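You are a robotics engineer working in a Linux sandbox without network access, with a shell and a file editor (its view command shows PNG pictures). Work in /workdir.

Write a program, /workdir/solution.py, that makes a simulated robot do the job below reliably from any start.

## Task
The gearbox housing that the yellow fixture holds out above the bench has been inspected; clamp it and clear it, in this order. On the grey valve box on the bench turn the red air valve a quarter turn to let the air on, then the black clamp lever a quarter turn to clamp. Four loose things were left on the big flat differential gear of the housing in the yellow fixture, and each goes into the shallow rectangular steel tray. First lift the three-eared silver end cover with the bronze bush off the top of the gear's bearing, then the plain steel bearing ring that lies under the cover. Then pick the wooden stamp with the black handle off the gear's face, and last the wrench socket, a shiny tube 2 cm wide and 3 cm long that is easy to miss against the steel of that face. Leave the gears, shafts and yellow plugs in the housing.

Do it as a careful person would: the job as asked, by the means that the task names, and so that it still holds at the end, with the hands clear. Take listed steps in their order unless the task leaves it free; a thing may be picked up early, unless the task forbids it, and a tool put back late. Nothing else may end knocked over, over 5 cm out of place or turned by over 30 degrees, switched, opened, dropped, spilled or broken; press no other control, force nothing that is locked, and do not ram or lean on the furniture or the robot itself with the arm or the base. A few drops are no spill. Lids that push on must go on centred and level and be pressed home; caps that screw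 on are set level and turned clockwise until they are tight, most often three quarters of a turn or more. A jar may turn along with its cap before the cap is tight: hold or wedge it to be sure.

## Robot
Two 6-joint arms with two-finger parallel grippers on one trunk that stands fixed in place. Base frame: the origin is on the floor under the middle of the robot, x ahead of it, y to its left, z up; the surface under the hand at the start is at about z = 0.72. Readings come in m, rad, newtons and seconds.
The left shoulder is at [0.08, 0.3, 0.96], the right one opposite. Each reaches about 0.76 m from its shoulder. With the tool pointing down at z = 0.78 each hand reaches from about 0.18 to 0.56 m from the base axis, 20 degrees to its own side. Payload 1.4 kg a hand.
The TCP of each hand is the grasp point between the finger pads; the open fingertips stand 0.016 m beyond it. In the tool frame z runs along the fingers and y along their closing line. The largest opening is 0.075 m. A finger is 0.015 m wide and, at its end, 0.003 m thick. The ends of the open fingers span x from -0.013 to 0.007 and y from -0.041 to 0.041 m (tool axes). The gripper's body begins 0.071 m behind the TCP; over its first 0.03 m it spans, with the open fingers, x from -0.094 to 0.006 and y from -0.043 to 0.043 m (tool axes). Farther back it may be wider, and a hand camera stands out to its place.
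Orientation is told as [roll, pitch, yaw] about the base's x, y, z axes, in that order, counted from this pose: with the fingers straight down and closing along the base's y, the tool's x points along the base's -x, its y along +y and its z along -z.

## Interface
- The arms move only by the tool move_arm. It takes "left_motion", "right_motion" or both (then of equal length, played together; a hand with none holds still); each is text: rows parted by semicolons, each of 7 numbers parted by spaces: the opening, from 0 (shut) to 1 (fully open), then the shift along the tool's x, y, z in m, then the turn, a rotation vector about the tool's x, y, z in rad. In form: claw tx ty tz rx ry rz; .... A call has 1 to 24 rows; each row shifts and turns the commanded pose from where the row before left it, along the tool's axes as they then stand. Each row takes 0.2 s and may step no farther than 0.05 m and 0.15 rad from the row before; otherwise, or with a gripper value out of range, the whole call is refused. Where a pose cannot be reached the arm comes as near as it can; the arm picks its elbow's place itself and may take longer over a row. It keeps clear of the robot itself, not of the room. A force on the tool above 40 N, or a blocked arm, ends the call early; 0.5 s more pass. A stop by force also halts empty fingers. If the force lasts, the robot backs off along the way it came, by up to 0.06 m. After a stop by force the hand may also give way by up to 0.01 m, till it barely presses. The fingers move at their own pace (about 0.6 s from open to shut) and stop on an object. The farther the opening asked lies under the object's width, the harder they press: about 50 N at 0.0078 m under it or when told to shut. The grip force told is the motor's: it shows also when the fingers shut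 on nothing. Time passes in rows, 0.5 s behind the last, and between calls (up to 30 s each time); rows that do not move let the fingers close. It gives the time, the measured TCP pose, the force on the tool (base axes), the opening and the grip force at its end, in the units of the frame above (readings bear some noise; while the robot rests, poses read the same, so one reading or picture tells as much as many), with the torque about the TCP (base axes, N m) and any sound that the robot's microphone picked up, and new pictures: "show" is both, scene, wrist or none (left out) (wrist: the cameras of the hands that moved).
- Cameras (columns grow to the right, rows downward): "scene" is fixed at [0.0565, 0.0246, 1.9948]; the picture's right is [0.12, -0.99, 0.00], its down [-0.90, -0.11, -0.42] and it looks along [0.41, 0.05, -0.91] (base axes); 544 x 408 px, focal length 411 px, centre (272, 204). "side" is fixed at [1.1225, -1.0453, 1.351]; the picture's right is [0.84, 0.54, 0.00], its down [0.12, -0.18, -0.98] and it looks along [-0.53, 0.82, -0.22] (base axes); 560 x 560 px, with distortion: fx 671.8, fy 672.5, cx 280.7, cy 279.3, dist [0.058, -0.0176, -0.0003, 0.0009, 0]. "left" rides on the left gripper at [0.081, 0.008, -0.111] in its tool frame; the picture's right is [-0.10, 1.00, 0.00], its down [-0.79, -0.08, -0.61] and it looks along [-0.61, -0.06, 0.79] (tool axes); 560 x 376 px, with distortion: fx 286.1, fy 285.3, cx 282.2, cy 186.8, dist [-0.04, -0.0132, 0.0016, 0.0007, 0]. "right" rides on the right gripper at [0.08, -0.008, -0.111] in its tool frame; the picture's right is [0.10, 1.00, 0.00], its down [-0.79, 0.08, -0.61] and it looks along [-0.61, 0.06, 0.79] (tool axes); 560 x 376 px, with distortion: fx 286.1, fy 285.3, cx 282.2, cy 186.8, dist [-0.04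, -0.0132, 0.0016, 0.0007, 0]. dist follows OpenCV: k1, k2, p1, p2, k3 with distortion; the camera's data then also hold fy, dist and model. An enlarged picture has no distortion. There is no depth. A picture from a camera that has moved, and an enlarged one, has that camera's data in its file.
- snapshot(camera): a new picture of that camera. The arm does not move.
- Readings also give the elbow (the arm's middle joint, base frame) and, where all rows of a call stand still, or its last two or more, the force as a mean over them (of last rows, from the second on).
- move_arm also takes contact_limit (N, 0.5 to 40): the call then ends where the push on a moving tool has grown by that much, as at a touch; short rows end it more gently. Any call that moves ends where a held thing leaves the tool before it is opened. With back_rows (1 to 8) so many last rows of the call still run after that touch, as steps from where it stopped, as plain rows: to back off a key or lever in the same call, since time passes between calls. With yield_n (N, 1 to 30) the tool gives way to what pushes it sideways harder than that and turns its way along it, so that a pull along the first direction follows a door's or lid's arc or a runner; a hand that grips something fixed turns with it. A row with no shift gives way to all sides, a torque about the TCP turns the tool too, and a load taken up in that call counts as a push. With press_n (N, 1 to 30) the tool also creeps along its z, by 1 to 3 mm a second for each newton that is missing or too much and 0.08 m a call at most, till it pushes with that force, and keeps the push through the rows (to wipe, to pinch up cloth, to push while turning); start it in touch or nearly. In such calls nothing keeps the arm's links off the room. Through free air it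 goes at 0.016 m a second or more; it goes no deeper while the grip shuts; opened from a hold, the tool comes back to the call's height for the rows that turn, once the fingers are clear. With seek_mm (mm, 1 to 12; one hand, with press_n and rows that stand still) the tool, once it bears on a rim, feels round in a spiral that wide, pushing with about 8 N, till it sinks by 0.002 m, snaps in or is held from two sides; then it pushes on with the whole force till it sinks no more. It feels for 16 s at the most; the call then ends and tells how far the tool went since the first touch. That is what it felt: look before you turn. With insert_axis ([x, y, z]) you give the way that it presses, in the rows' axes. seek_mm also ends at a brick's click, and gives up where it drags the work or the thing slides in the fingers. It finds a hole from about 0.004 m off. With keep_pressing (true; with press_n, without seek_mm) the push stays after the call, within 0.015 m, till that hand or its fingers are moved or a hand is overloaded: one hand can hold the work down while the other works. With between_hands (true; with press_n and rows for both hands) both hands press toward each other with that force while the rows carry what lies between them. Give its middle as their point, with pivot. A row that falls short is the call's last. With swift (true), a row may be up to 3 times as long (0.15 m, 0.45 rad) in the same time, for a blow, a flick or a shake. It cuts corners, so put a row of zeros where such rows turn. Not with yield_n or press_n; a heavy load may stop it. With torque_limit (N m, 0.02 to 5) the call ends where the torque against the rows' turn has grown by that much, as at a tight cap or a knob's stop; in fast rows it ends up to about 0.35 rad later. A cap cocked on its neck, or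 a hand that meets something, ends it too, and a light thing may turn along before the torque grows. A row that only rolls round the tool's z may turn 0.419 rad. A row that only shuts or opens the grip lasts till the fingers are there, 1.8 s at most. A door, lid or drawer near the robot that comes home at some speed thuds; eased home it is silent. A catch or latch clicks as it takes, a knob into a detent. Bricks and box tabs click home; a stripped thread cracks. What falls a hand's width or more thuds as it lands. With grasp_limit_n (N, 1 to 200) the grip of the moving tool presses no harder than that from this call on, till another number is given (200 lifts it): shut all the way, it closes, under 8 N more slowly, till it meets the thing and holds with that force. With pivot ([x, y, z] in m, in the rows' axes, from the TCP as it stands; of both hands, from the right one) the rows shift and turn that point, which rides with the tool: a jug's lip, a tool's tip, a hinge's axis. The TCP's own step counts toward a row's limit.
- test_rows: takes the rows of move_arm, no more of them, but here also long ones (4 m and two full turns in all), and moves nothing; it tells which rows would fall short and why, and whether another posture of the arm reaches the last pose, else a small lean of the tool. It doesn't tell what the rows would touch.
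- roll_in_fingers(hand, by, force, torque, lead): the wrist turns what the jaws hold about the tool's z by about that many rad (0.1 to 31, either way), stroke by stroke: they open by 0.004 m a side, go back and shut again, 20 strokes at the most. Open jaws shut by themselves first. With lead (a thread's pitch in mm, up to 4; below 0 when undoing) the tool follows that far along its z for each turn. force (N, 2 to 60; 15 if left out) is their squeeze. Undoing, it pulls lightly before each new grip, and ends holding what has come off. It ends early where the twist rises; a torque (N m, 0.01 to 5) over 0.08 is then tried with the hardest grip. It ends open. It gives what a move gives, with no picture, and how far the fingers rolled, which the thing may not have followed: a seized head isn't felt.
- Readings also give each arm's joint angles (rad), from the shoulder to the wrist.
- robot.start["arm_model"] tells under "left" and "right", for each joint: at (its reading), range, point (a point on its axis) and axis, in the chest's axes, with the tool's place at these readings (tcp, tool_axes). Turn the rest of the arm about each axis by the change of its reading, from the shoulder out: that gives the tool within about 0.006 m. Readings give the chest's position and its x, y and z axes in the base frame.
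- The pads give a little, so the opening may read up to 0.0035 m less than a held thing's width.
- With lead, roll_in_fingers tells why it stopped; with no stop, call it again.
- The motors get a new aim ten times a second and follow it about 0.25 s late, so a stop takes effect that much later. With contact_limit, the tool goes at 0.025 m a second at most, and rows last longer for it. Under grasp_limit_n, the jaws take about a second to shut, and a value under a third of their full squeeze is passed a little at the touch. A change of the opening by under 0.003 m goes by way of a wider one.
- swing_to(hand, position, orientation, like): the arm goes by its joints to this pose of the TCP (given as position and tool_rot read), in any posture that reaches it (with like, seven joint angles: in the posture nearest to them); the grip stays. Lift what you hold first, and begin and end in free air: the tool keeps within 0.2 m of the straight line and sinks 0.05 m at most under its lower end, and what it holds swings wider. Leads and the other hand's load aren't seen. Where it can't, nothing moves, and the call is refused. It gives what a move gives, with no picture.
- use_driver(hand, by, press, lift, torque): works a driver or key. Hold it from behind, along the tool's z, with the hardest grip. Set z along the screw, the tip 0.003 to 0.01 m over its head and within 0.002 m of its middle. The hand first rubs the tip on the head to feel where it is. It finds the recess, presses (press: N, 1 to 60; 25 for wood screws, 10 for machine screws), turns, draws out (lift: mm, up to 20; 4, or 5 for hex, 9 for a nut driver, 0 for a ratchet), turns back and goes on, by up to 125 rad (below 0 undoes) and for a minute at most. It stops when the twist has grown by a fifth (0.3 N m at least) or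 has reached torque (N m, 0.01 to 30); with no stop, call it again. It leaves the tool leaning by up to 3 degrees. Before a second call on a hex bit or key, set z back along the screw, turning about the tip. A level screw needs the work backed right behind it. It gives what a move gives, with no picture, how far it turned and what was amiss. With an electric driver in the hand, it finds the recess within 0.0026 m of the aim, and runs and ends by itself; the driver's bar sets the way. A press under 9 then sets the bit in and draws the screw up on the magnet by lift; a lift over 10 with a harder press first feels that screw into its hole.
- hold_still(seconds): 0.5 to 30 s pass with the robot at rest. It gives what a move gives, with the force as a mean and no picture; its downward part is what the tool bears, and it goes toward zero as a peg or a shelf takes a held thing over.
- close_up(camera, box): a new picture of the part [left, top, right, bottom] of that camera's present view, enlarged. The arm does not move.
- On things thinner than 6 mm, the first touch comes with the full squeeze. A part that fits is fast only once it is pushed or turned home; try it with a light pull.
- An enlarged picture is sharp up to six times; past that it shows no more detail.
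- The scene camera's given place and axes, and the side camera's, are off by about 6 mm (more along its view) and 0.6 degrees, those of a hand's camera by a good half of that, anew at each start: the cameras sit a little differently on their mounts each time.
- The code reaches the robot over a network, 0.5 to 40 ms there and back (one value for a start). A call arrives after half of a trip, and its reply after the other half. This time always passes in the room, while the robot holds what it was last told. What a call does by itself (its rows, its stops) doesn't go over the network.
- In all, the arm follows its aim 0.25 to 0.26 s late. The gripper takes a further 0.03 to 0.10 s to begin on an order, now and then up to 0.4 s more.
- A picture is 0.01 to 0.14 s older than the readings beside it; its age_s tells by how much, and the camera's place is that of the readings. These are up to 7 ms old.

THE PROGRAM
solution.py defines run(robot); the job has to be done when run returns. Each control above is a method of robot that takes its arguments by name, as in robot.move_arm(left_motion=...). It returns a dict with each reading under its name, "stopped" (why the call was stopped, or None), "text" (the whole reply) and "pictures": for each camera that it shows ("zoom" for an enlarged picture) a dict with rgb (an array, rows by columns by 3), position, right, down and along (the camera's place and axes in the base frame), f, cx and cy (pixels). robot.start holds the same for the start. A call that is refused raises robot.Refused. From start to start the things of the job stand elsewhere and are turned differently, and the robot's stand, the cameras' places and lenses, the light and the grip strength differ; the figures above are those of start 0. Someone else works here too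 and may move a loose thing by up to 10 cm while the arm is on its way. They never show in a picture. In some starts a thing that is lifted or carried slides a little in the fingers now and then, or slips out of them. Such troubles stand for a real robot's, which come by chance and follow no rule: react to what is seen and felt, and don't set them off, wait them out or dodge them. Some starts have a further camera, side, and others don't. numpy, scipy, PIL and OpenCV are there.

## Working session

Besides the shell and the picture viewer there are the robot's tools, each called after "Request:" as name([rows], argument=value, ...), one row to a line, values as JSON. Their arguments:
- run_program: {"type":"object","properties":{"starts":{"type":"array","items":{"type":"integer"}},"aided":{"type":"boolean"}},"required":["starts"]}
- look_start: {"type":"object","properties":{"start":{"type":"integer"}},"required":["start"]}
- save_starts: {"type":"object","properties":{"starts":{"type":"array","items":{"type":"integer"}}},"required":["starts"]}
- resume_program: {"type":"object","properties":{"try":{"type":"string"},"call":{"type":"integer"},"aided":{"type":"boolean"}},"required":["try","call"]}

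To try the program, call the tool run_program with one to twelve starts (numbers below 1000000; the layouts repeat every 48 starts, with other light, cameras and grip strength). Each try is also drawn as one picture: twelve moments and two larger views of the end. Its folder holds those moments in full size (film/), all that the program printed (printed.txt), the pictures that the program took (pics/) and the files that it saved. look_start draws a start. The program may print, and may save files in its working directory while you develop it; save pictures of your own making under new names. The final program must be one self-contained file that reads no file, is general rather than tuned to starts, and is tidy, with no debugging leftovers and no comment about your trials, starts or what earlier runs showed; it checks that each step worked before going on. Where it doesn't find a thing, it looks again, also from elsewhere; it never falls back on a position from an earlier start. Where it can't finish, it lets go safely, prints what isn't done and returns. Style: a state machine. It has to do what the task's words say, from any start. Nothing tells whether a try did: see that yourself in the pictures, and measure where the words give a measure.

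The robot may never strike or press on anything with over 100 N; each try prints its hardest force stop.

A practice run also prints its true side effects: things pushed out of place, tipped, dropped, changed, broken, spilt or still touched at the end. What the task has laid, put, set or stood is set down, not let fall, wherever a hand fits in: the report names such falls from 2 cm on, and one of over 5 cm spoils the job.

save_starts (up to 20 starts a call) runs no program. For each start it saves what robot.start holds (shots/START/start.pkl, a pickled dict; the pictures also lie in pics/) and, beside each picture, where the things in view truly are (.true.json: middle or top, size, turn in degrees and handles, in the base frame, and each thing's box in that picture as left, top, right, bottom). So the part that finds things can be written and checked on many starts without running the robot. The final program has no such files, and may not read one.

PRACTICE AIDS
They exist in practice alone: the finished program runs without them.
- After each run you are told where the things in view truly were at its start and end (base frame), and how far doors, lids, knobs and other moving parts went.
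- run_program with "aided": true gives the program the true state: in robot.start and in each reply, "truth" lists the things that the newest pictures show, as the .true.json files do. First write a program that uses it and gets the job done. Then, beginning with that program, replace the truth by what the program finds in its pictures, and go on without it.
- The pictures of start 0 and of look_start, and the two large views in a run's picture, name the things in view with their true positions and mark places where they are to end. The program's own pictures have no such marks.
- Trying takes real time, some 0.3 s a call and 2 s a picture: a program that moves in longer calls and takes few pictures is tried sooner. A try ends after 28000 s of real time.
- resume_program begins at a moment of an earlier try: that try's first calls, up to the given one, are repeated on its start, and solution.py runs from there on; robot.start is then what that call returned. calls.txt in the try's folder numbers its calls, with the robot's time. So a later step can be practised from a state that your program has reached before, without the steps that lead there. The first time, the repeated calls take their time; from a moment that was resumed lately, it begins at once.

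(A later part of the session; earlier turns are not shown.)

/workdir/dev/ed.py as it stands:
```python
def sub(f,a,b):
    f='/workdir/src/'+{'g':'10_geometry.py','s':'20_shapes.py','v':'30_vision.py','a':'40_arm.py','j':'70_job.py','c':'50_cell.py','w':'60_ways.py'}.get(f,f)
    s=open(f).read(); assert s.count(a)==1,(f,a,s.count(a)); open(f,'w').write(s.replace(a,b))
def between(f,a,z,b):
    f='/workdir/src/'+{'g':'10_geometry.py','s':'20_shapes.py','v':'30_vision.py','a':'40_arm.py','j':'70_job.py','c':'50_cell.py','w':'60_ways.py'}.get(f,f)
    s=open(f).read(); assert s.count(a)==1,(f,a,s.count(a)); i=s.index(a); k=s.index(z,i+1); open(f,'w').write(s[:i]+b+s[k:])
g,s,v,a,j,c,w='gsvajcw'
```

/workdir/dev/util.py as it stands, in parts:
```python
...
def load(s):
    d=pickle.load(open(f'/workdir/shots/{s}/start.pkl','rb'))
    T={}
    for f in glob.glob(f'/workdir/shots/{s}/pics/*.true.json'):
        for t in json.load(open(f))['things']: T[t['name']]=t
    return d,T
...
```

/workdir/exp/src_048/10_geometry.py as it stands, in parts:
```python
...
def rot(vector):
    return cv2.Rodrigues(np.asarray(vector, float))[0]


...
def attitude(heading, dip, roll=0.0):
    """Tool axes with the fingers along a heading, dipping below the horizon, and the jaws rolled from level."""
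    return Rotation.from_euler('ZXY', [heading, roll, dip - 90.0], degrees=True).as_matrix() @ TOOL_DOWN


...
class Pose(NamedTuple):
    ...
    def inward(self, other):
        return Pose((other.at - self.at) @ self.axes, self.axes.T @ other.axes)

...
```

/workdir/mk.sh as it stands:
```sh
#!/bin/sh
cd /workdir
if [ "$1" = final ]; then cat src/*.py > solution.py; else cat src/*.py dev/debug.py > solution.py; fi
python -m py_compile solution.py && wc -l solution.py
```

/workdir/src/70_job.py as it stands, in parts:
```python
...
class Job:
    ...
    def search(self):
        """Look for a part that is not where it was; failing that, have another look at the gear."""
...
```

```bash
cd /workdir; cat runs/055_start3009/printed.txt | cut -c1-250; ls runs/055_start3009/pics | grep png
```

```text
cmd [ 676.5  247.  1216.1] read [ 674.7  249.5 1221.9] [-8.4  8.9 -2. ] F [2.6, 0.1, 4.5] [0.02, 0.31, -0.06] [0.054, 0.59, 0.0, 0.71, 0.426, 1.473, 0.021] None
cmd [ 678.8  246.6 1215.6] read [ 675.4  249.5 1222.4] [-8.4  9.  -2. ] F [-3.6, 1.0, -2.6] [-0.02, 0.1, -0.05] [0.054, 0.597, 0.0, 0.696, 0.435, 1.473, 0.021] None
cmd [ 681.2  246.3 1215. ] read [ 676.1  249.4 1222.5] [-8.5  9.  -2. ] F [-4.6, 1.7, -1.3] [0.0, 0.14, -0.08] [0.054, 0.607, 0.0, 0.674, 0.449, 1.473, 0.021] None
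cmd [ 683.5  245.9 1214.5] read [ 677.5  249.5 1223.1] [-8.4  9.3 -2.1] F [-6.9, 1.5, -2.7] [0.01, 0.25, -0.08] [0.054, 0.625, 0.0, 0.641, 0.468, 1.473, 0.021] None
cmd [ 685.8  245.5 1213.9] read [ 677.8  249.3 1223.2] [-8.5  9.4 -2.1] F [-3.8, 0.9, 0.4] [0.05, 0.36, -0.09] [0.054, 0.635, 0.0, 0.62, 0.48, 1.473, 0.021] None
cmd [ 688.2  245.1 1213.4] read [ 678.9  249.2 1223.8] [-8.4  9.4 -2.1] F [-5.9, 0.6, 0.4] [0.05, 0.36, -0.1] [0.054, 0.648, 0.0, 0.593, 0.494, 1.473, 0.021] None
cmd [ 690.5  244.8 1212.9] read [ 680.3  249.2 1225. ] [-8.4  9.5 -2.1] F [-4.2, 1.2, 2.5] [0.06, 0.62, -0.14] [0.054, 0.674, 0.0, 0.543, 0.522, 1.475, 0.021] None
cmd [ 692.9  244.4 1212.3] read [ 682.9  249.2 1228.1] [-8.4  9.  -2. ] F [2.2, 0.7, 10.7] [0.19, 1.02, -0.07] [0.054, 0.702, 0.0, 0.485, 0.541, 1.475, 0.021] None
cmd [ 695.2  244.  1211.8] read [ 683.5  249.  1229.5] [-8.3  8.8 -2. ] F [3.2, 1.3, 10.4] [0.19, 1.15, -0.1] [0.054, 0.712, 0.0, 0.461, 0.55, 1.475, 0.021] None
cmd [ 695.8  244.  1213.8] read [ 685.2  249.  1231.2] [-8.4  8.5 -2. ] F [4.0, 1.9, 8.8] [0.16, 1.07, -0.1] [0.054, 0.738, 0.0, 0.412, 0.569, 1.475, 0.021] None
cmd [ 696.4  244.  1215.8] read [ 692.4  248.6 1202.9] [-8.2 12.4 -2.3] F [-0.8, 1.3, 2.4] [0.08, 0.5, -0.07] [0.054, 0.81, 0.0, 0.337, 0.641, 1.477, 0.021] None
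cmd [ 697.   244.  1217.8] read [ 688.3  248.9 1241.3] [-8.3  6.5 -1.8] F [-2.8, 1.5, 4.0] [0.13, 0.72, -0.12] [0.056, 0.789, 0.0, 0.305, 0.592, 1.478, 0.021] None
cmd [ 692.   245.  1217.8] read [ 680.7  249.4 1266.6] [-8.4  2.6 -1.4] F [-5.9, 1.4, 1.7] [0.11, 0.59, -0.02] [0.056, 0.698, 0.0, 0.433, 0.487, 1.478, 0.021] None
cmd [ 687.   246.  1217.8] read [ 670.7  250.1 1286.6] [-8.5 -0.4 -1.1] F [-8.6, -0.2, 2.1] [0.12, 0.84, 0.04] [0.054, 0.618, 0.0, 0.536, 0.41, 1.477, 0.019] None
cmd [ 682.   247.  1217.8] read [ 669.9  250.7 1278.5] [-8.4  0.5 -1.2] F [-10.8, 0.4, -0.4] [0.09, 0.75, 0.03] [0.054, 0.586, 0.0, 0.614, 0.38, 1.477, 0.019] None
cmd [ 677.   248.  1217.8] read [ 672.   250.4 1254.8] [-8.4  3.6 -1.5] F [-7.8, 0.7, -2.6] [0.1, 0.38, 0.0] [0.054, 0.571, 0.0, 0.691, 0.374, 1.477, 0.019] None
cmd [ 672.   249.  1217.8] read [ 671.7  250.6 1221.9] [-8.2  8.4 -1.9] F [-8.9, 0.0, -7.7] [-0.02, -0.1, 0.01] [0.054, 0.557, 0.0, 0.775, 0.386, 1.477, 0.019] None
cmd [ 667.   250.  1217.8] read [ 669.7  251.1 1217.7] [-8.3  9.1 -2. ] F [2.3, 0.2, 0.0] [0.03, -0.09, 0.03] [0.052, 0.543, 0.0, 0.803, 0.386, 1.477, 0.019] None
cmd [ 662.   251.  1217.8] read [ 665.7  251.8 1213. ] [-8.2  9.8 -2.1] F [5.1, -0.4, 2.4] [-0.01, -0.05, 0.09] [0.052, 0.517, 0.0, 0.852, 0.372, 1.475, 0.019] None
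cmd [ 657.   252.  1217.8] read [ 660.1  252.1 1212.2] [-8.2 10.1 -2.1] F [4.8, -1.2, 2.2] [0.03, 0.02, 0.07] [0.051, 0.489, 0.0, 0.895, 0.363, 1.475, 0.019] None
113_left.png
114_side.png
115_zoom.png
122_left.png
123_side.png
124_zoom.png
128_left.png
129_side.png
130_zoom.png
135_left.png
136_side.png
137_zoom.png
```

```bash
cd /workdir/runs/055_start3009/pics; python - <<'E'
import cv2,numpy as np
z=[cv2.resize(cv2.imread(f'{n}_zoom.png'),(480,480)) for n in (115,124,130,137)]
l=[cv2.resize(cv2.imread(f'{n}_left.png')[::-1,::-1],(480,322)) for n in (113,122,128,135)]
cv2.imwrite('/tmp/v/a.png',np.vstack([np.hstack(z),np.hstack(l)]))
E
```

```text
(no output)
```

View /tmp/v/a.png

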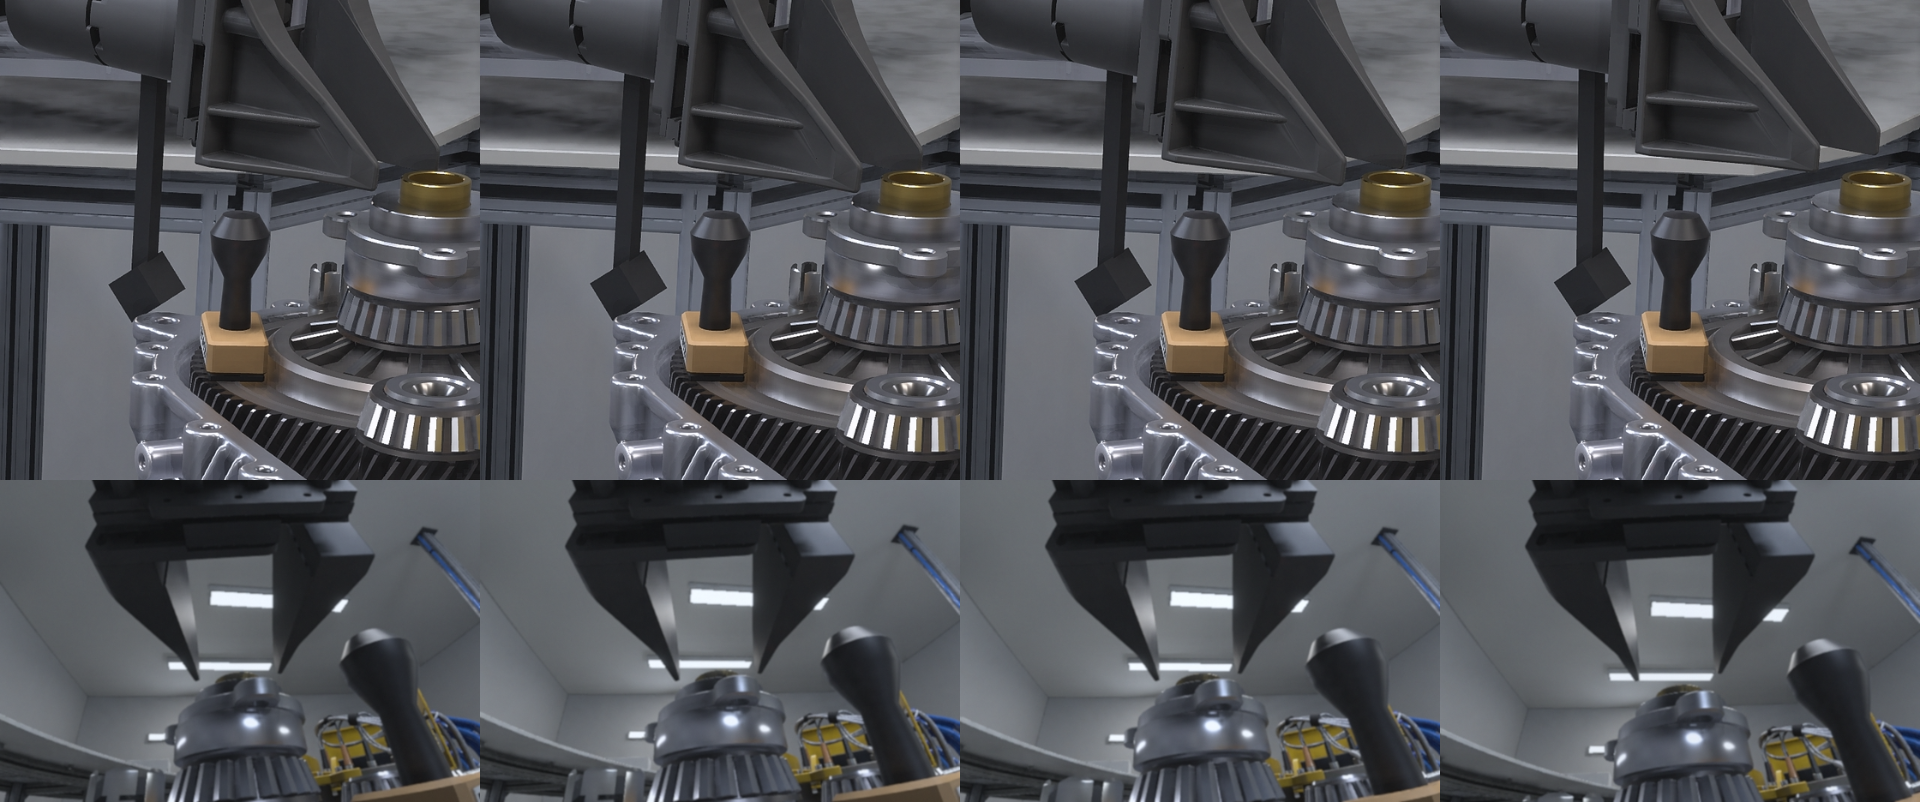

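```bash
cd /workdir/runs/055_start3009/pics; cat 115_zoom.json | head -c 900; echo; cat 113_left.json | head -c 900; cd /workdir; ./mk.sh final; cat > /tmp/cube.py <<'E'
import sys; sys.path.insert(0,'/workdir')
from solution import *
import json
d='/workdir/runs/055_start3009/pics/'
def view(n):
    j=json.load(open(d+n+'.json')); j['rgb']=cv2.imread(d+n+'.png')[...,::-1].copy(); return j
j=view('115_zoom'); print(j['rgb'].shape, {k:v for k,v in j.items() if k!='rgb'})
im=cv2.resize(j['rgb'],None,fx=2,fy=2,interpolation=cv2.INTER_CUBIC)
im=(255*(im/255.)**0.55).astype(np.uint8)
cv2.imwrite('/tmp/v/a.png',im[...,::-1])
E
python /tmp/cube.py
```

```text
{"position": [1.1737, -0.9703, 1.552], "right": [0.8285, 0.5599, 0.0], "down": [0.2066, -0.3058, -0.9294], "along": [-0.5204, 0.7701, -0.3691], "f": 3571.5, "cx": -220.1, "cy": 723.8, "age_s": 0.104}
{"position": [0.555, 0.2735, 1.1594], "right": [0.162, 0.9849, 0.0603], "down": [-0.4857, 0.0265, 0.8738], "along": [0.859, -0.1709, 0.4826], "f": 286.1, "cx": 282.2, "cy": 186.8, "fy": 285.3, "dist": [-0.04, -0.0132, 0.0016, 0.0007, 0], "model": "radial", "age_s": 0.026}1617 solution.py
(560, 560, 3) {'position': [1.1737, -0.9703, 1.552], 'right': [0.8285, 0.5599, 0.0], 'down': [0.2066, -0.3058, -0.9294], 'along': [-0.5204, 0.7701, -0.3691], 'f': 3571.5, 'cx': -220.1, 'cy': 723.8, 'age_s': 0.104}
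```

View /tmp/v/a.png

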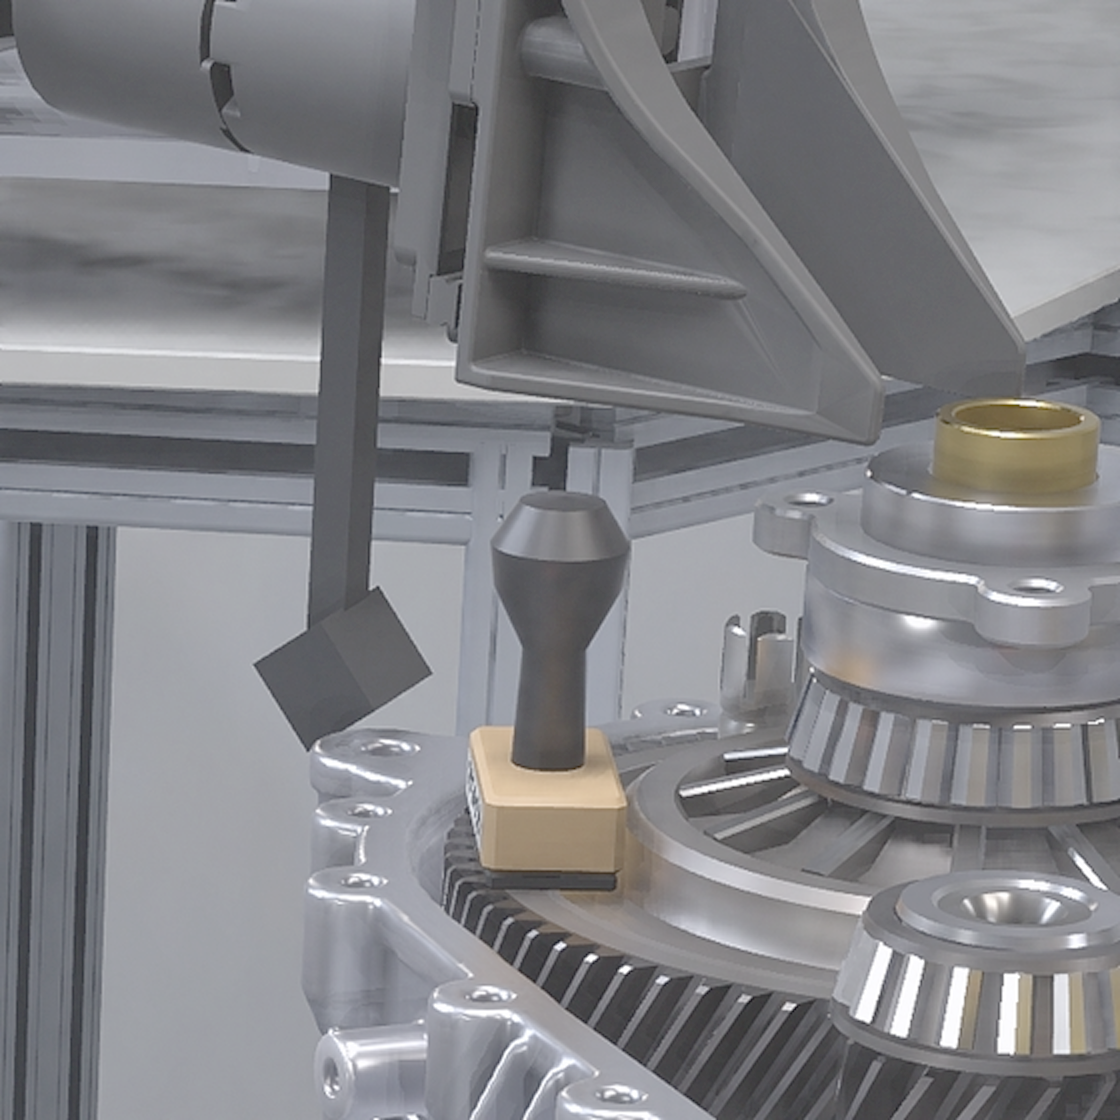

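```bash
cd /workdir; cat >> /tmp/cube.py <<'E'
from scipy.optimize import least_squares
R=np.array([j['right'],j['down'],j['along']]); E=np.array(j['position'])
def px(p):
    q=(p-E)@R.T; return (q[...,:2]/q[...,2:]*j['f']+[j['cx'],j['cy']]+.5)*2-.5
read=Pose(np.array([674.7,249.5,1221.9])/1000, attitude(-8.4,8.9,-2.0))
true=Pose(read.at+np.array([-28.2,1.2,28.4])/1000+[.007,-.001,0], read.axes@rot(np.radians([0.4,-5.3,1.9])))
l=view('113_left'); cam=read.inward(Pose(np.array(l['position']),np.array([l['right'],l['down'],l['along']]).T))
print(cam.at*1000, cam.axes.T.round(2))
tips=np.array([[6,-24,16],[6,22.5,16],[6,-46,-61]])/1000
print(px(true.at+tips@true.axes.T))
obs_t=np.array([[875,440],[1020,393],[458,380]])
cs=np.array([[-1,1,-1],[-1,-1,-1],[1,-1,1],[1,1,1],[-1,1,1],[-1,-1,1]])
obs=np.array([[254,665],[308,750],[431,672],[380,588],[327,622],[371,713]])
def res(x):
    t=Pose(true.at,true.axes@rot([0,x[6],0]))
    a=px(t.at+tips@t.axes.T)+x[:2]-obs_t
    pts=cam.at+(cs*x[2:4][[0,0,1]]/1000+[0,x[4]/1000,x[5]/1000])@cam.axes.T
    return np.r_[a.ravel(),(px(t.at+pts@t.axes.T)+x[:2]-obs).ravel(), x[6]*300]
f=least_squares(res,[0,0,10,10,0,-10,0]); print(f.x, f.fun.round(0))
c=cam.at+np.array([0,f.x[4],f.x[5]])/1000@cam.axes.T; print('centre',c*1000)
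pts=cam.at+(np.array(list(product((-1,1),repeat=3)))*f.x[2:4][[0,0,1]]/1000+[0,f.x[4]/1000,f.x[5]/1000])@cam.axes.T; print((pts*1000).round(1))
E
python /tmp/cube.py
```

```text
(560, 560, 3) {'position': [1.1737, -0.9703, 1.552], 'right': [0.8285, 0.5599, 0.0], 'down': [0.2066, -0.3058, -0.9294], 'along': [-0.5204, 0.7701, -0.3691], 'f': 3571.5, 'cx': -220.1, 'cy': 723.8, 'age_s': 0.104}
[  80.35674333    8.43380479 -110.82420646] [[-0.1   1.    0.  ]
 [-0.79 -0.08 -0.61]
 [-0.61 -0.06  0.79]]
[[ 920.11192543  439.29599743]
 [1058.30612302  396.54815655]
 [ 505.17645989  367.11052757]]
[-4.41084781e+01  1.98747479e+00  1.00207109e+01  1.05564681e+01
  8.47526387e-01 -1.34827578e+01 -2.35711979e-02] [ 2. -1. -5.  4.  3. -3.  2. -3. -4. -0.  1.  7.  4.  4. -4. -2.  0. -5.
 -7.]
centre [  87.91927668    9.18438853 -121.99323862]
[[ 103.2    0.6 -124.2]
 [  90.3   -0.7 -107.5]
 [  87.4   -0.9 -136.5]
 [  74.6   -2.2 -119.8]
 [ 101.3   20.5 -124.2]
 [  88.4   19.3 -107.5]
 [  85.5   19.  -136.5]
 [  72.6   17.8 -119.8]]
```

```bash
cd /workdir; cat src/50_cell.py; cat dev/r6.py
```

```text
# ---------------------------------------------------------------- where things are

SURE = 0.45  # the likeness from which a fallen part is taken to be itself


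class Pinch(NamedTuple):
    """A place to hold a fallen part by, in millimetres about its axis, which recurs every so many degrees."""
    radius: float
    z: float
    width: float
    closing: tuple = (1, 0, 0)  # the line of the jaws: outward, round the axis, along it
    every: int = 15

    def opening(self):
        return min(self.width / 1000 + 0.024, FULL_OPENING)


@dataclass(eq=False)
class Part:
    """A loose thing to be cleared. Lengths are in metres."""
    name: str
    shape: list
    tips: float          # height of the fingertips above its foot, to take it off the gear
    opening: float       # of the jaws as they come in for that
    widths: tuple        # least and most between the jaws when they hold it so
    corner: tuple        # of the tray that it goes to
    runs_on: float       # ahead of the fingers, as it swings flat there
    rests: list          # the ways that it can lie after a fall, each a tilt and a twist in degrees
    leans: list          # and, roughly, lean on something
    pinches: list
    place: str = 'gear'  # or 'astray', 'tray', 'lost'
    thing: Thing = None  # as it was last seen
    stood: Thing = None  # as it last stood on the gear
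    missed: list = field(default_factory=list)     # headings from which the hand did not get it
    searches: list = field(default_factory=list)   # whether each found it
    ruled_out: list = field(default_factory=list)  # what was mistaken for it, or could not be got at


class Cell:
    """What the cameras have shown of the work place."""

    def __init__(self, robot, hands):
        self.robot, self.hands = robot, hands
        self.cover = Part('end cover', COVER, 0.019, 0.045, (0.025, 0.033), (1, 1), 0.008,
                          [(0, 0), (180, 0), (138, 22), (138, 98)], [(22, 0), (22, 60), (158, 0), (158, 60)],
                          [Pinch(0, 25, 29), Pinch(0, 14, 54), Pinch(25, 4, 20), Pinch(24, 9.5, 19, (0, 0, 1)),
                           Pinch(41, 4, 18, (0, 1, 0), 120)])
        self.ring = Part('bearing ring', RING, -0.003, 0.075, (0.063, 0.071), (-1, -1), 0.007,
                         [(0, 0), (180, 0)], [(22, 0), (158, 0)],
                         [Pinch(30, 8, 9), Pinch(0, 8, 68.6)])
        self.stamp = Part('stamp', STAMP, 0.041, 0.050, (0.010, 0.028), (1, -1), -0.004,
                          [(0, 0), (103, 0), (91, 90)], [(25, 0), (25, 90), (65, 0), (65, 90), (115, 90)],
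                          [Pinch(0, 57, 26), Pinch(0, 31, 14)])
        self.socket = Part('socket', SOCKET, 0.011, 0.042, (0.016, 0.031), (-1, 1), 0.0,
                           [(0, 0), (85, 0)], [],
                           [Pinch(0, 14, 19), Pinch(0, 14, 28, (0, 0, 1))])
        self.parts = [self.cover, self.ring, self.stamp, self.socket]
        self.gear = self.box = self.tray = self.levers = None
        self.scene = View(robot.start['pictures']['scene'])
        self.backdrop = np.full(self.scene.rgb.shape, np.nan)

    def next_part(self):
        return next((part for part in self.parts if part.place in ('gear', 'astray')), None)

    def things_on(self, place, *but):
        return [part.thing for part in self.parts if part.thing and part.place == place and part not in but]

    def accounted_for(self, part):
        return self.things_on('tray') + part.ruled_out

    def fixed(self, shape):
        return Thing(shape, self.gear.at, self.gear.yaw)

    def in_tray(self, thing):
        return (np.abs(self.tray.local(thing.hull())[:, :2]) < TRAY[0].half + TRAY[0].radius + 0.002).all()

    # ---- pictures

    def snapshot(self, camera):
        return View(self.robot.snapshot(camera=camera)['pictures'][camera])

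    def overview(self):
        self.scene = self.snapshot('scene')
        return self.scene

    def views(self):
        """The overview, and then what each other camera shows."""
        yield self.scene
        yield from (self.snapshot(camera) for camera in self.robot.start['pictures'] if camera != 'scene')

    def close_up(self, point, radius):
        scene = self.scene
        half = radius * scene.f / np.linalg.norm(point - scene.eye) * scene.size / scene.size[1]
        corner = np.clip(scene.pixels(point) - half, 0, scene.size - 2 * half)
        box = [int(value) for value in (*corner, *(corner + 2 * half))]
        return View(self.robot.close_up(camera='scene', box=box)['pictures']['zoom'])

    def bare_detail(self):
        """The detail of the overview, with no numbers where the arms are."""
        arms = self.scene.covered(ball for hand in self.hands for ball in hand.bulk())
        return np.where(arms[..., None], np.nan, self.scene.detail())

    def keep_backdrop(self):
        """Note how the work place looks, wherever the arms do not hide it."""
        now = self.bare_detail()
        self.backdrop = np.where(np.isnan(now), self.backdrop, now)

    def changes(self, part):
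        """Spots on the bench where something of a part's size has come into the overview, the plainest first."""
        scene, now = self.scene, self.bare_detail()
        fresh = np.abs(now - self.backdrop)
        change = np.minimum(fresh, np.abs(now)) - 0.5 * cv2.dilate(np.nan_to_num(abs(self.backdrop)), np.ones((3, 3)))
        change = np.clip(np.nan_to_num(change.max(2)) - 3 * np.nanmedian(fresh), 0, 0.06)
        known = [(at + UP * 0.01, size + 0.01) for at, size in map(Thing.footprint, self.accounted_for(part))]
        change[scene.covered(known + [(point, 0.009) for point in Sketch(scene, [self.tray]).pairs[:, 0]])] = 0
        size = Thing(part.shape, UP).footprint()[1] * scene.f / np.linalg.norm(self.tray.at - scene.eye)
        change = cv2.GaussianBlur(change, (0, 0), 0.75 * size + 1)
        rows, columns = np.nonzero((change > 0.005) & (change == cv2.dilate(change, np.ones((9, 9)))))
        for pixel in np.c_[columns, rows][np.argsort(-change[rows, columns])]:
            low, high = (scene.on_plane(pixel, z) - UP * 0.01 for z in (BENCH_Z + 0.01, FACE_Z))
            if self.fixed(BENCH).distance(low) < 0.01 < min(self.box.distance(low), self.fixed(BULGES).distance(high)):
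                yield low

    # ---- finding things: each tells whether it did

    def find_box(self, view):
        found = []
        for pixel in patches(view.tint_map('red') > 0.5)[:8]:
            box = Thing(VALVE_BOX, view.on_plane(pixel, BENCH_Z + BOX_HEIGHT + 0.025) - UP * 0.025)
            things = [box, Thing(lever('red'), box.at, -90), Thing(lever('black'), box.world(BLACK_PIVOT))]
            found.append(seek(view, things, 0.035, 100, samples=5000))
        if not found:
            return False
        things, _ = max(found, key=lambda pair: pair[1].edges)
        view = self.close_up(things[0].world([0.02, -0.09, 0]), 0.16)
        (self.box, *self.levers), fit = seek(view, things, 0.02, 8, samples=10000)
        return fit.edges > 0.38

    def find_gear(self, view):
        at = np.array([0.6, 0.0, FACE_Z])
        things = [Thing(GEAR, at), Thing(RING, at + UP * SEAT), Thing(COVER[:3], at + UP * (SEAT + 0.016))]
        things, _ = seek(view, things, (0.3, 0.6), samples=40000)
        view = self.close_up(things[0].at, 0.17)
        (gear, self.ring.thing, cover), fit = seek(view, things, 0.02, samples=4000)
        (self.cover.thing,), _ = seek(view, [Thing(COVER, cover.at)], 0.002, 60)
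        (housing,), _ = seek(view, [Thing(HOUSING, gear.at, self.box.yaw)], 0.002, 10, [gear], 1000)
        self.gear = Thing(GEAR + HOUSING, gear.at, housing.yaw)
        return fit.edges > 0.25

    def find_tray(self, view):
        """Anywhere on the bench at first, and later near where it was; what lies in it has gone along."""
        old = self.tray or Thing(TRAY, [0.42, 0, BENCH_Z])
        reach, samples = (0.12, 20000) if self.tray else ((0.3, 0.6), 100000)
        (tray,), _ = seek(view, [old], reach, 90, samples=samples)
        (tray,), fit = seek(self.close_up(tray.at, 0.16), [tray], 0.015, 5, [TRUNK], 4000)
        if fit.edges < 0.48:
            return False
        self.tray = Thing(TRAY, tray.at, old.yaw + wrap(2 * (tray.yaw - old.yaw)) / 2)
        for part in self.parts:
            if part.place == 'tray':
                part.thing = part.thing.swung(old.at, self.tray.yaw - old.yaw).shifted(tray.at - old.at)
        return True

    def find_on_gear(self, part, view):
        """Standing on the gear: where it was last, or else anywhere on the face."""
        others = self.things_on('gear', part, self.socket)
        if part is self.socket:
            at, clearness = odd_spot(view, self.gear, others)
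            if clearness > 1.2:
                part.thing = part.stood = Thing(SOCKET, at)
            return clearness > 1.2

        def on_face(points):
            return np.abs(np.linalg.norm(points - self.gear.at, axis=1) - 0.078) < 0.016

        guess = part.thing
        for _ in range(2):
            if guess:
                (thing,), fit = seek(view, [guess], 0.008, 15 * (part is not self.ring), [self.gear, *others])
                if fit.edges > 0.38:
                    part.thing = part.stood = thing
                    return True
            if part is self.stamp:
                (guess,), _ = seek(view, [Thing(STAMP, self.gear.at)], 0.094, 90, samples=200000, allowed=on_face)
        return False

    def recognise(self, view, part, spot, reach):
        taken = [thing.plinth(30) for thing in self.accounted_for(part)]
        return recognise(view, part, spot, reach, [self.box, self.fixed(GEAR + BLUE_TRAY), *taken])

    def find_fallen(self, part, spots):
        """Any way up, round the likeliest of some spots. Each has a reach, and a wide one holds more look-alikes.

        A doubtful likeness does not count while the part may still stand on the gear, and calls for a nearer look."""
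        found, most = None, SURE if part.thing is part.stood and not part.searches else 0.37
        for spot, reach in spots:
            thing, score = self.recognise(self.close_up(spot, reach + 0.06), part, spot, reach)
            if score - 0.8 * reach > most:
                found, most = thing, score - 0.8 * reach
            if most > 0.55:
                break
        if found:
            part.thing, part.place = found, 'tray' if most > SURE and self.in_tray(found) else 'astray'
        return found is not None
from p1 import *
import sys,os
for st in map(int,sys.argv[1:]):
    cell,hand,w=setup(st); out=[]; t=time.time()
    for part in cell.parts:
        h=hand.heading_to(part.thing.at); g=best(w.grips(part,[h-24,h-12,h,h+12,h+24],ignored=cell.stamp)); part.place='astray'; hand.laden=True
        hand.pose=lambda: g.pose
        place,laid=w.plan_place(g,cell.tray); above=place.moved(up=.08)
        view=above if hand.share_in_view(above,cell.tray.hull())>0.3 else w.over_bench(cell.tray)
        share=hand.share_in_view(view,cell.tray.hull())
        way=w.downward()+[view,above,place]
        hand.command=way[0]; P=hand.steps(way[1:],0.03)
        sol=[hand.solve(p) for p in P]
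        tr=min(hand.clearance(*p,0.03,[TRUNK]) for p in P)
        out.append('d%2.0f>%2.0f>%2.0f edge%3.0f s%.1f T%3.0f e%.1f%s'%(*[angles_of(p.axes)[1] for p in (g.pose,view,place)],-100*cell.fixed(BENCH).distance(np.r_[view.at[:2],0.7]) if 0 else 100*(cell.gear.local(view.at)[0]+.385),share,tr*1000,max(a[2] for a,_ in sol),' ' if all(r for _,r in sol) else '!'))
        part.thing,part.place=laid,'tray'
    print('%2d'%st,'|'.join(out),flush=True)
```

```bash
cd /workdir; cat src/10_geometry.py
```

```text
"""Turns the air valve and the clamp lever, then clears four loose parts off the gear into the steel tray.

Things are found by fitting outlines of their shapes to the pictures. The joints are too soft to trust their readings,
so each hand measures its own error by looking at the things that it is about to work on."""
import collections
import contextlib
import copy
import math
import re
from dataclasses import dataclass, field
from itertools import islice, product
from typing import NamedTuple

import cv2
import numpy as np
from scipy.spatial.transform import Rotation

UP = np.array([0.0, 0.0, 1.0])
TOOL_DOWN = np.diag([-1.0, 1.0, -1.0])
WRIST = np.array([-0.045, 0.0, -0.24])  # in the tool's axes


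# ---------------------------------------------------------------- geometry

def rot(vector):
    return cv2.Rodrigues(np.asarray(vector, float))[0]


def rotvec(matrix):
    return Rotation.from_matrix(matrix).as_rotvec()


def level(angle):
    """The level unit vector at a heading in degrees."""
    return np.array([math.cos(math.radians(angle)), math.sin(math.radians(angle)), 0.0])


def bearing(vector):
    return math.degrees(math.atan2(vector[1], vector[0]))


def wrap(angle):
    return (angle + 180.0) % 360.0 - 180.0


def spin(angle):
    return rot(UP * math.radians(angle))


def attitude(heading, dip, roll=0.0):
    """Tool axes with the fingers along a heading, dipping below the horizon, and the jaws rolled from level."""
    return Rotation.from_euler('ZXY', [heading, roll, dip - 90.0], degrees=True).as_matrix() @ TOOL_DOWN


def angles_of(axes):
    """The heading, dip and roll of tool axes."""
    heading, roll, pitch = Rotation.from_matrix(axes @ TOOL_DOWN).as_euler('ZXY', degrees=True)
    return heading, pitch + 90.0, roll


def squared(axes):
    """The rotation nearest to rounded axes."""
    u, _, vt = np.linalg.svd(axes)
    return u @ vt


class Pose(NamedTuple):
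    at: np.ndarray
    axes: np.ndarray

    def point(self, local):
        return self.at + self.axes @ local

    def outward(self, local):
        return Pose(self.point(local.at), self.axes @ local.axes)

    def inward(self, other):
        return Pose((other.at - self.at) @ self.axes, self.axes.T @ other.axes)

    def moved(self, back=0.0, up=0.0):
        """Drawn back level, away from where the fingers point, and raised."""
        return Pose(self.at - level(angles_of(self.axes)[0]) * back + UP * up, self.axes)

    def backed(self, distance):
        """Drawn back along the fingers."""
        return Pose(self.at - self.axes[:, 2] * distance, self.axes)

    def tipped(self, angle):
        """With the fingers turned up about the wrist."""
        turn = rot([0.0, -math.radians(angle), 0.0])
        return self.outward(Pose(WRIST - turn @ WRIST, turn))

    def swung(self, centre, angle):
        return Pose(centre + spin(angle) @ (self.at - centre), spin(angle) @ self.axes)


def sample_line(line, spacing):
    """Evenly spaced points of a polyline, each with a second point a little farther on."""
    run = np.r_[0, np.cumsum(np.linalg.norm(np.diff(line, axis=0), axis=1))]
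    count = max(1, round(run[-1] / spacing))
    steps = (np.arange(count)[:, None] + 0.5) * run[-1] / count + [0.0, 3e-4]
    return np.stack([np.interp(steps, run, line[:, k]) for k in range(3)], -1)


class Solid:
    """An upright prism or cone, in millimetres: a rectangle grown by a radius that may taper from foot to top.

    `seen` names the edges that show in pictures: foot, top, sides."""

    def __init__(self, z, radius=0.0, half=(0, 0), at=(0, 0), seen='fts', tint=None, filled=True, turn=0,
                 arc=(0, 360), bore=0.0):
        self.z, self.radius, self.bore, self.half, self.at = (np.broadcast_to(pair, 2) / 1000.0
                                                              for pair in (z, radius, bore, half, at))
        self.seen, self.tint, self.filled, self.axes = seen, tint, filled, spin(turn)[:2, :2]
        self.middle = np.r_[self.at, self.z.mean()]
        angles = np.radians(np.linspace(*arc, 73) + 0.01)
        rays = np.stack([np.cos(angles), np.sin(angles)], 1)
        self.loops = [np.c_[(np.sign(rays) * self.half + size * rays) @ self.axes.T + self.at, np.full(73, height)]
                      for sizes in (self.radius, self.bore)[:1 + self.bore.any()]
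                      for size, height in zip(sizes, self.z)]

    def edges(self, eye, spacing):
        foot, top = self.loops[:2]
        shown = [line for line, key in zip(self.loops, 'ftft') if key in self.seen]
        if 's' in self.seen:
            sight, middle = foot + top - 2 * eye, self.middle - eye
            spread = sight @ np.cross(middle, UP) / (sight @ middle)
            shown += [np.array([foot[i], top[i]]) for i in (spread.argmin(), spread.argmax())]
        return np.concatenate([sample_line(line, spacing) for line in shown])

    def distance(self, points):
        flat = np.abs((points[..., :2] - self.at) @ self.axes) - self.half
        x, y, z = flat[..., 0], flat[..., 1], points[..., 2]
        out = np.hypot(np.maximum(x, 0), np.maximum(y, 0)) + np.minimum(np.maximum(x, y), 0)
        across = out - np.interp(z, self.z, self.radius)
        if self.bore.any():
            across = np.maximum(across, np.interp(z, self.z, self.bore) - out)
        along = np.maximum(self.z[0] - z, z - self.z[1])
        return np.where(along > 0, np.hypot(np.maximum(across, 0), along), np.maximum(across, along))


class Wire:
    """An edge through given points, in millimetres."""
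    seen, tint, filled, middle = True, None, False, np.zeros(3)

    def __init__(self, points):
        self.points = np.array(points) / 1000.0

    def edges(self, eye, spacing):
        return sample_line(self.points, spacing)


class Thing:
    """A shape in some place: `at` is the origin of its solids, `turn` a heading in degrees or the shape's axes."""

    def __init__(self, shape, at, turn=0.0):
        self.shape, self.at = shape, np.array(at, float)
        self.axes = turn if np.ndim(turn) else spin(turn)
        self.yaw, self.upright = bearing(self.axes[:, 0]), self.axes[2, 2] > 0.99

    def world(self, local):
        return self.at + np.asarray(local, float) @ self.axes.T

    def local(self, points):
        return (points - self.at) @ self.axes

    def hull(self):
        return self.world(np.concatenate([line for solid in self.shape for line in solid.loops]))

    def footprint(self):
        """The middle of the circle that it stands in, at the height of its lowest point, and that circle's radius."""
        hull = self.hull()
        middle, radius = cv2.minEnclosingCircle(np.float32(hull[:, :2] * 1000))
        return np.r_[np.divide(middle, 1000), hull[:, 2].min()], radius / 1000

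    def plinth(self, height):
        """A disc over its footprint, so many millimetres high."""
        at, size = self.footprint()
        return Thing([Solid((-20, height), 1000 * size)], at)

    def shifted(self, shift):
        return Thing(self.shape, self.at + shift, self.axes)

    def swung(self, centre, angle):
        return Thing(self.shape, *Pose(self.at, self.axes).swung(centre, angle))

    def distance(self, points):
        local = self.local(points)
        return np.min([s.distance(local) for s in self.shape if s.filled] + [np.ones(local.shape[:-1])], axis=0)

    def hides(self, points, eye):
        sight = (eye - points) / np.linalg.norm(eye - points, axis=1, keepdims=True)
        rays = self.local(points[:, None] + sight[:, None] * np.geomspace(0.002, 0.13, 20)[:, None])
        hidden = np.zeros(len(points), bool)
        for solid in self.shape:
            if solid.filled:
                near = np.abs(rays[..., 2] - solid.middle[2]) < np.ptp(solid.z) / 2
                hidden[np.nonzero(near)[0][solid.distance(rays[near]) < -0.0003]] = True
        return hidden

    def sketch(self, view, pixels):
        """Pairs of neighbouring points on the edges, with the tint and a spot inside the solid that each is on.

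        Tints count only while the thing stands upright."""
        spacing = pixels * np.linalg.norm(self.at - view.eye) / view.f
        parts = [(solid, solid.edges(self.local(view.eye), spacing)) for solid in self.shape if solid.seen]
        return (self.world(np.concatenate([pairs for _, pairs in parts])),
                np.array([solid.tint if self.upright else None for solid, pairs in parts for _ in pairs]),
                self.world(np.concatenate([0.6 * pairs[:, 0] + 0.4 * solid.middle for solid, pairs in parts])))
```

```bash
cd /workdir; cat dev/p1.py; python - <<'E'
import json,glob
r=[]
for s in range(48):
    t=json.load(open(f'shots/{s}/pics/000_scene.true.json'))
    t=t if isinstance(t,list) else t.get('things',t)
    g=[x for x in t if x['name']=='bearing outer ring'][0]
    c=g.get('centre') or g.get('middle')
    r.append((round(((c[0]-.08)**2+(abs(c[1])-.3)**2)**.5,3),s,c[:2]))
print(sorted(r)[::-1][:16])
E
grep -h "register gear" runs/05[01]_*/log.txt runs/04[6-8]*/log.txt | python -c "
import sys,re,numpy as np
a=np.array([[float(x) for m in re.search(r'off \[(.*?)\] \[(.*?)\]',l).groups() for x in m.split()] for l in sys.stdin])
print(np.percentile(a,[1,5,25,50,75,95,99],axis=0).round(1))"
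```

```text
from lib import *
class R: pass
def setup(st):
    S,T=load(st); r=R(); r.start=S
    Hand.find_mount=lambda self,view: self.reading().inward(Pose(view.eye,view.axes))
    hands=[Hand(r,'left'),Hand(r,'right')]; cell=Cell(r,hands); th=truth_things(T)
    cell.box=th['box']; cell.levers=[th['red'],th['black']]; cell.gear=th['gear']; cell.tray=th['tray']
    for n in ('cover','ring','stamp','socket'): getattr(cell,n).thing=th[n]
    hand=min(hands,key=lambda h:np.linalg.norm(h.chain.shoulder-cell.gear.at)); hand.site='gear'
    return cell,hand,Ways(cell,hand)
def desc(g,cell,hand):
    if g.pose is None: return 'none'
    h,d,_=angles_of(g.pose.axes); return 'h%+4.0f d%2.0f m%5.1f'%(h-hand.heading_to(g.part.thing.at),d,g.merit*1000)
if __name__=='__main__':
  import sys
  for st in range(int(sys.argv[1]),48,2):
    cell,hand,w=setup(st); t=time.time()
    out=[desc(w.plan_grip(cell.cover),cell,hand)]; cell.cover.place='tray'
    out+=[desc(w.plan_grip(cell.ring),cell,hand),desc(w.plan_grip(cell.ring,cell.stamp),cell,hand),desc(w.plan_grip(cell.stamp),cell,hand)]
    d=cell.gear.at-hand.chain.shoulder
    print('%2d'%st,hand.side[0],'dist %.0f'%(1000*np.hypot(*d[:2])),'stamp at %+4.0f'%wrap(bearing(cell.stamp.thing.at-cell.gear.at)-bearing(-d)),' | '.join(out),'%.0fs'%(time.time()-t),flush=True)
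[(0.599, 42, [0.677, 0.249]), (0.599, 33, [0.677, 0.249]), (0.599, 31, [0.677, 0.249]), (0.599, 25, [0.677, 0.249]), (0.599, 22, [0.677, 0.249]), (0.599, 21, [0.677, 0.249]), (0.599, 14, [0.677, 0.249]), (0.599, 2, [0.677, 0.249]), (0.597, 45, [0.677, 0.299]), (0.597, 20, [0.677, 0.299]), (0.597, 16, [0.677, 0.299]), (0.597, 15, [0.677, 0.299]), (0.597, 4, [0.677, 0.299]), (0.574, 19, [0.654, -0.303]), (0.549, 47, [0.627, 0.249]), (0.549, 44, [0.627, 0.249])]
[[-28.9 -11.9 -19.6  -3.1  -6.7  -6. ]
 [-21.   -9.1 -16.6  -2.1  -5.6  -4.7]
 [ -6.4  -2.9 -10.6  -0.5  -0.6  -2.1]
 [  0.9   0.5  -4.    0.3   1.5  -0.7]
 [  6.2   4.4   5.5   1.    3.1   1.2]
 [ 14.1  10.6  27.    2.5   4.4   3.9]
 [ 16.8  12.9  29.5   3.2   5.3   4.9]]
```

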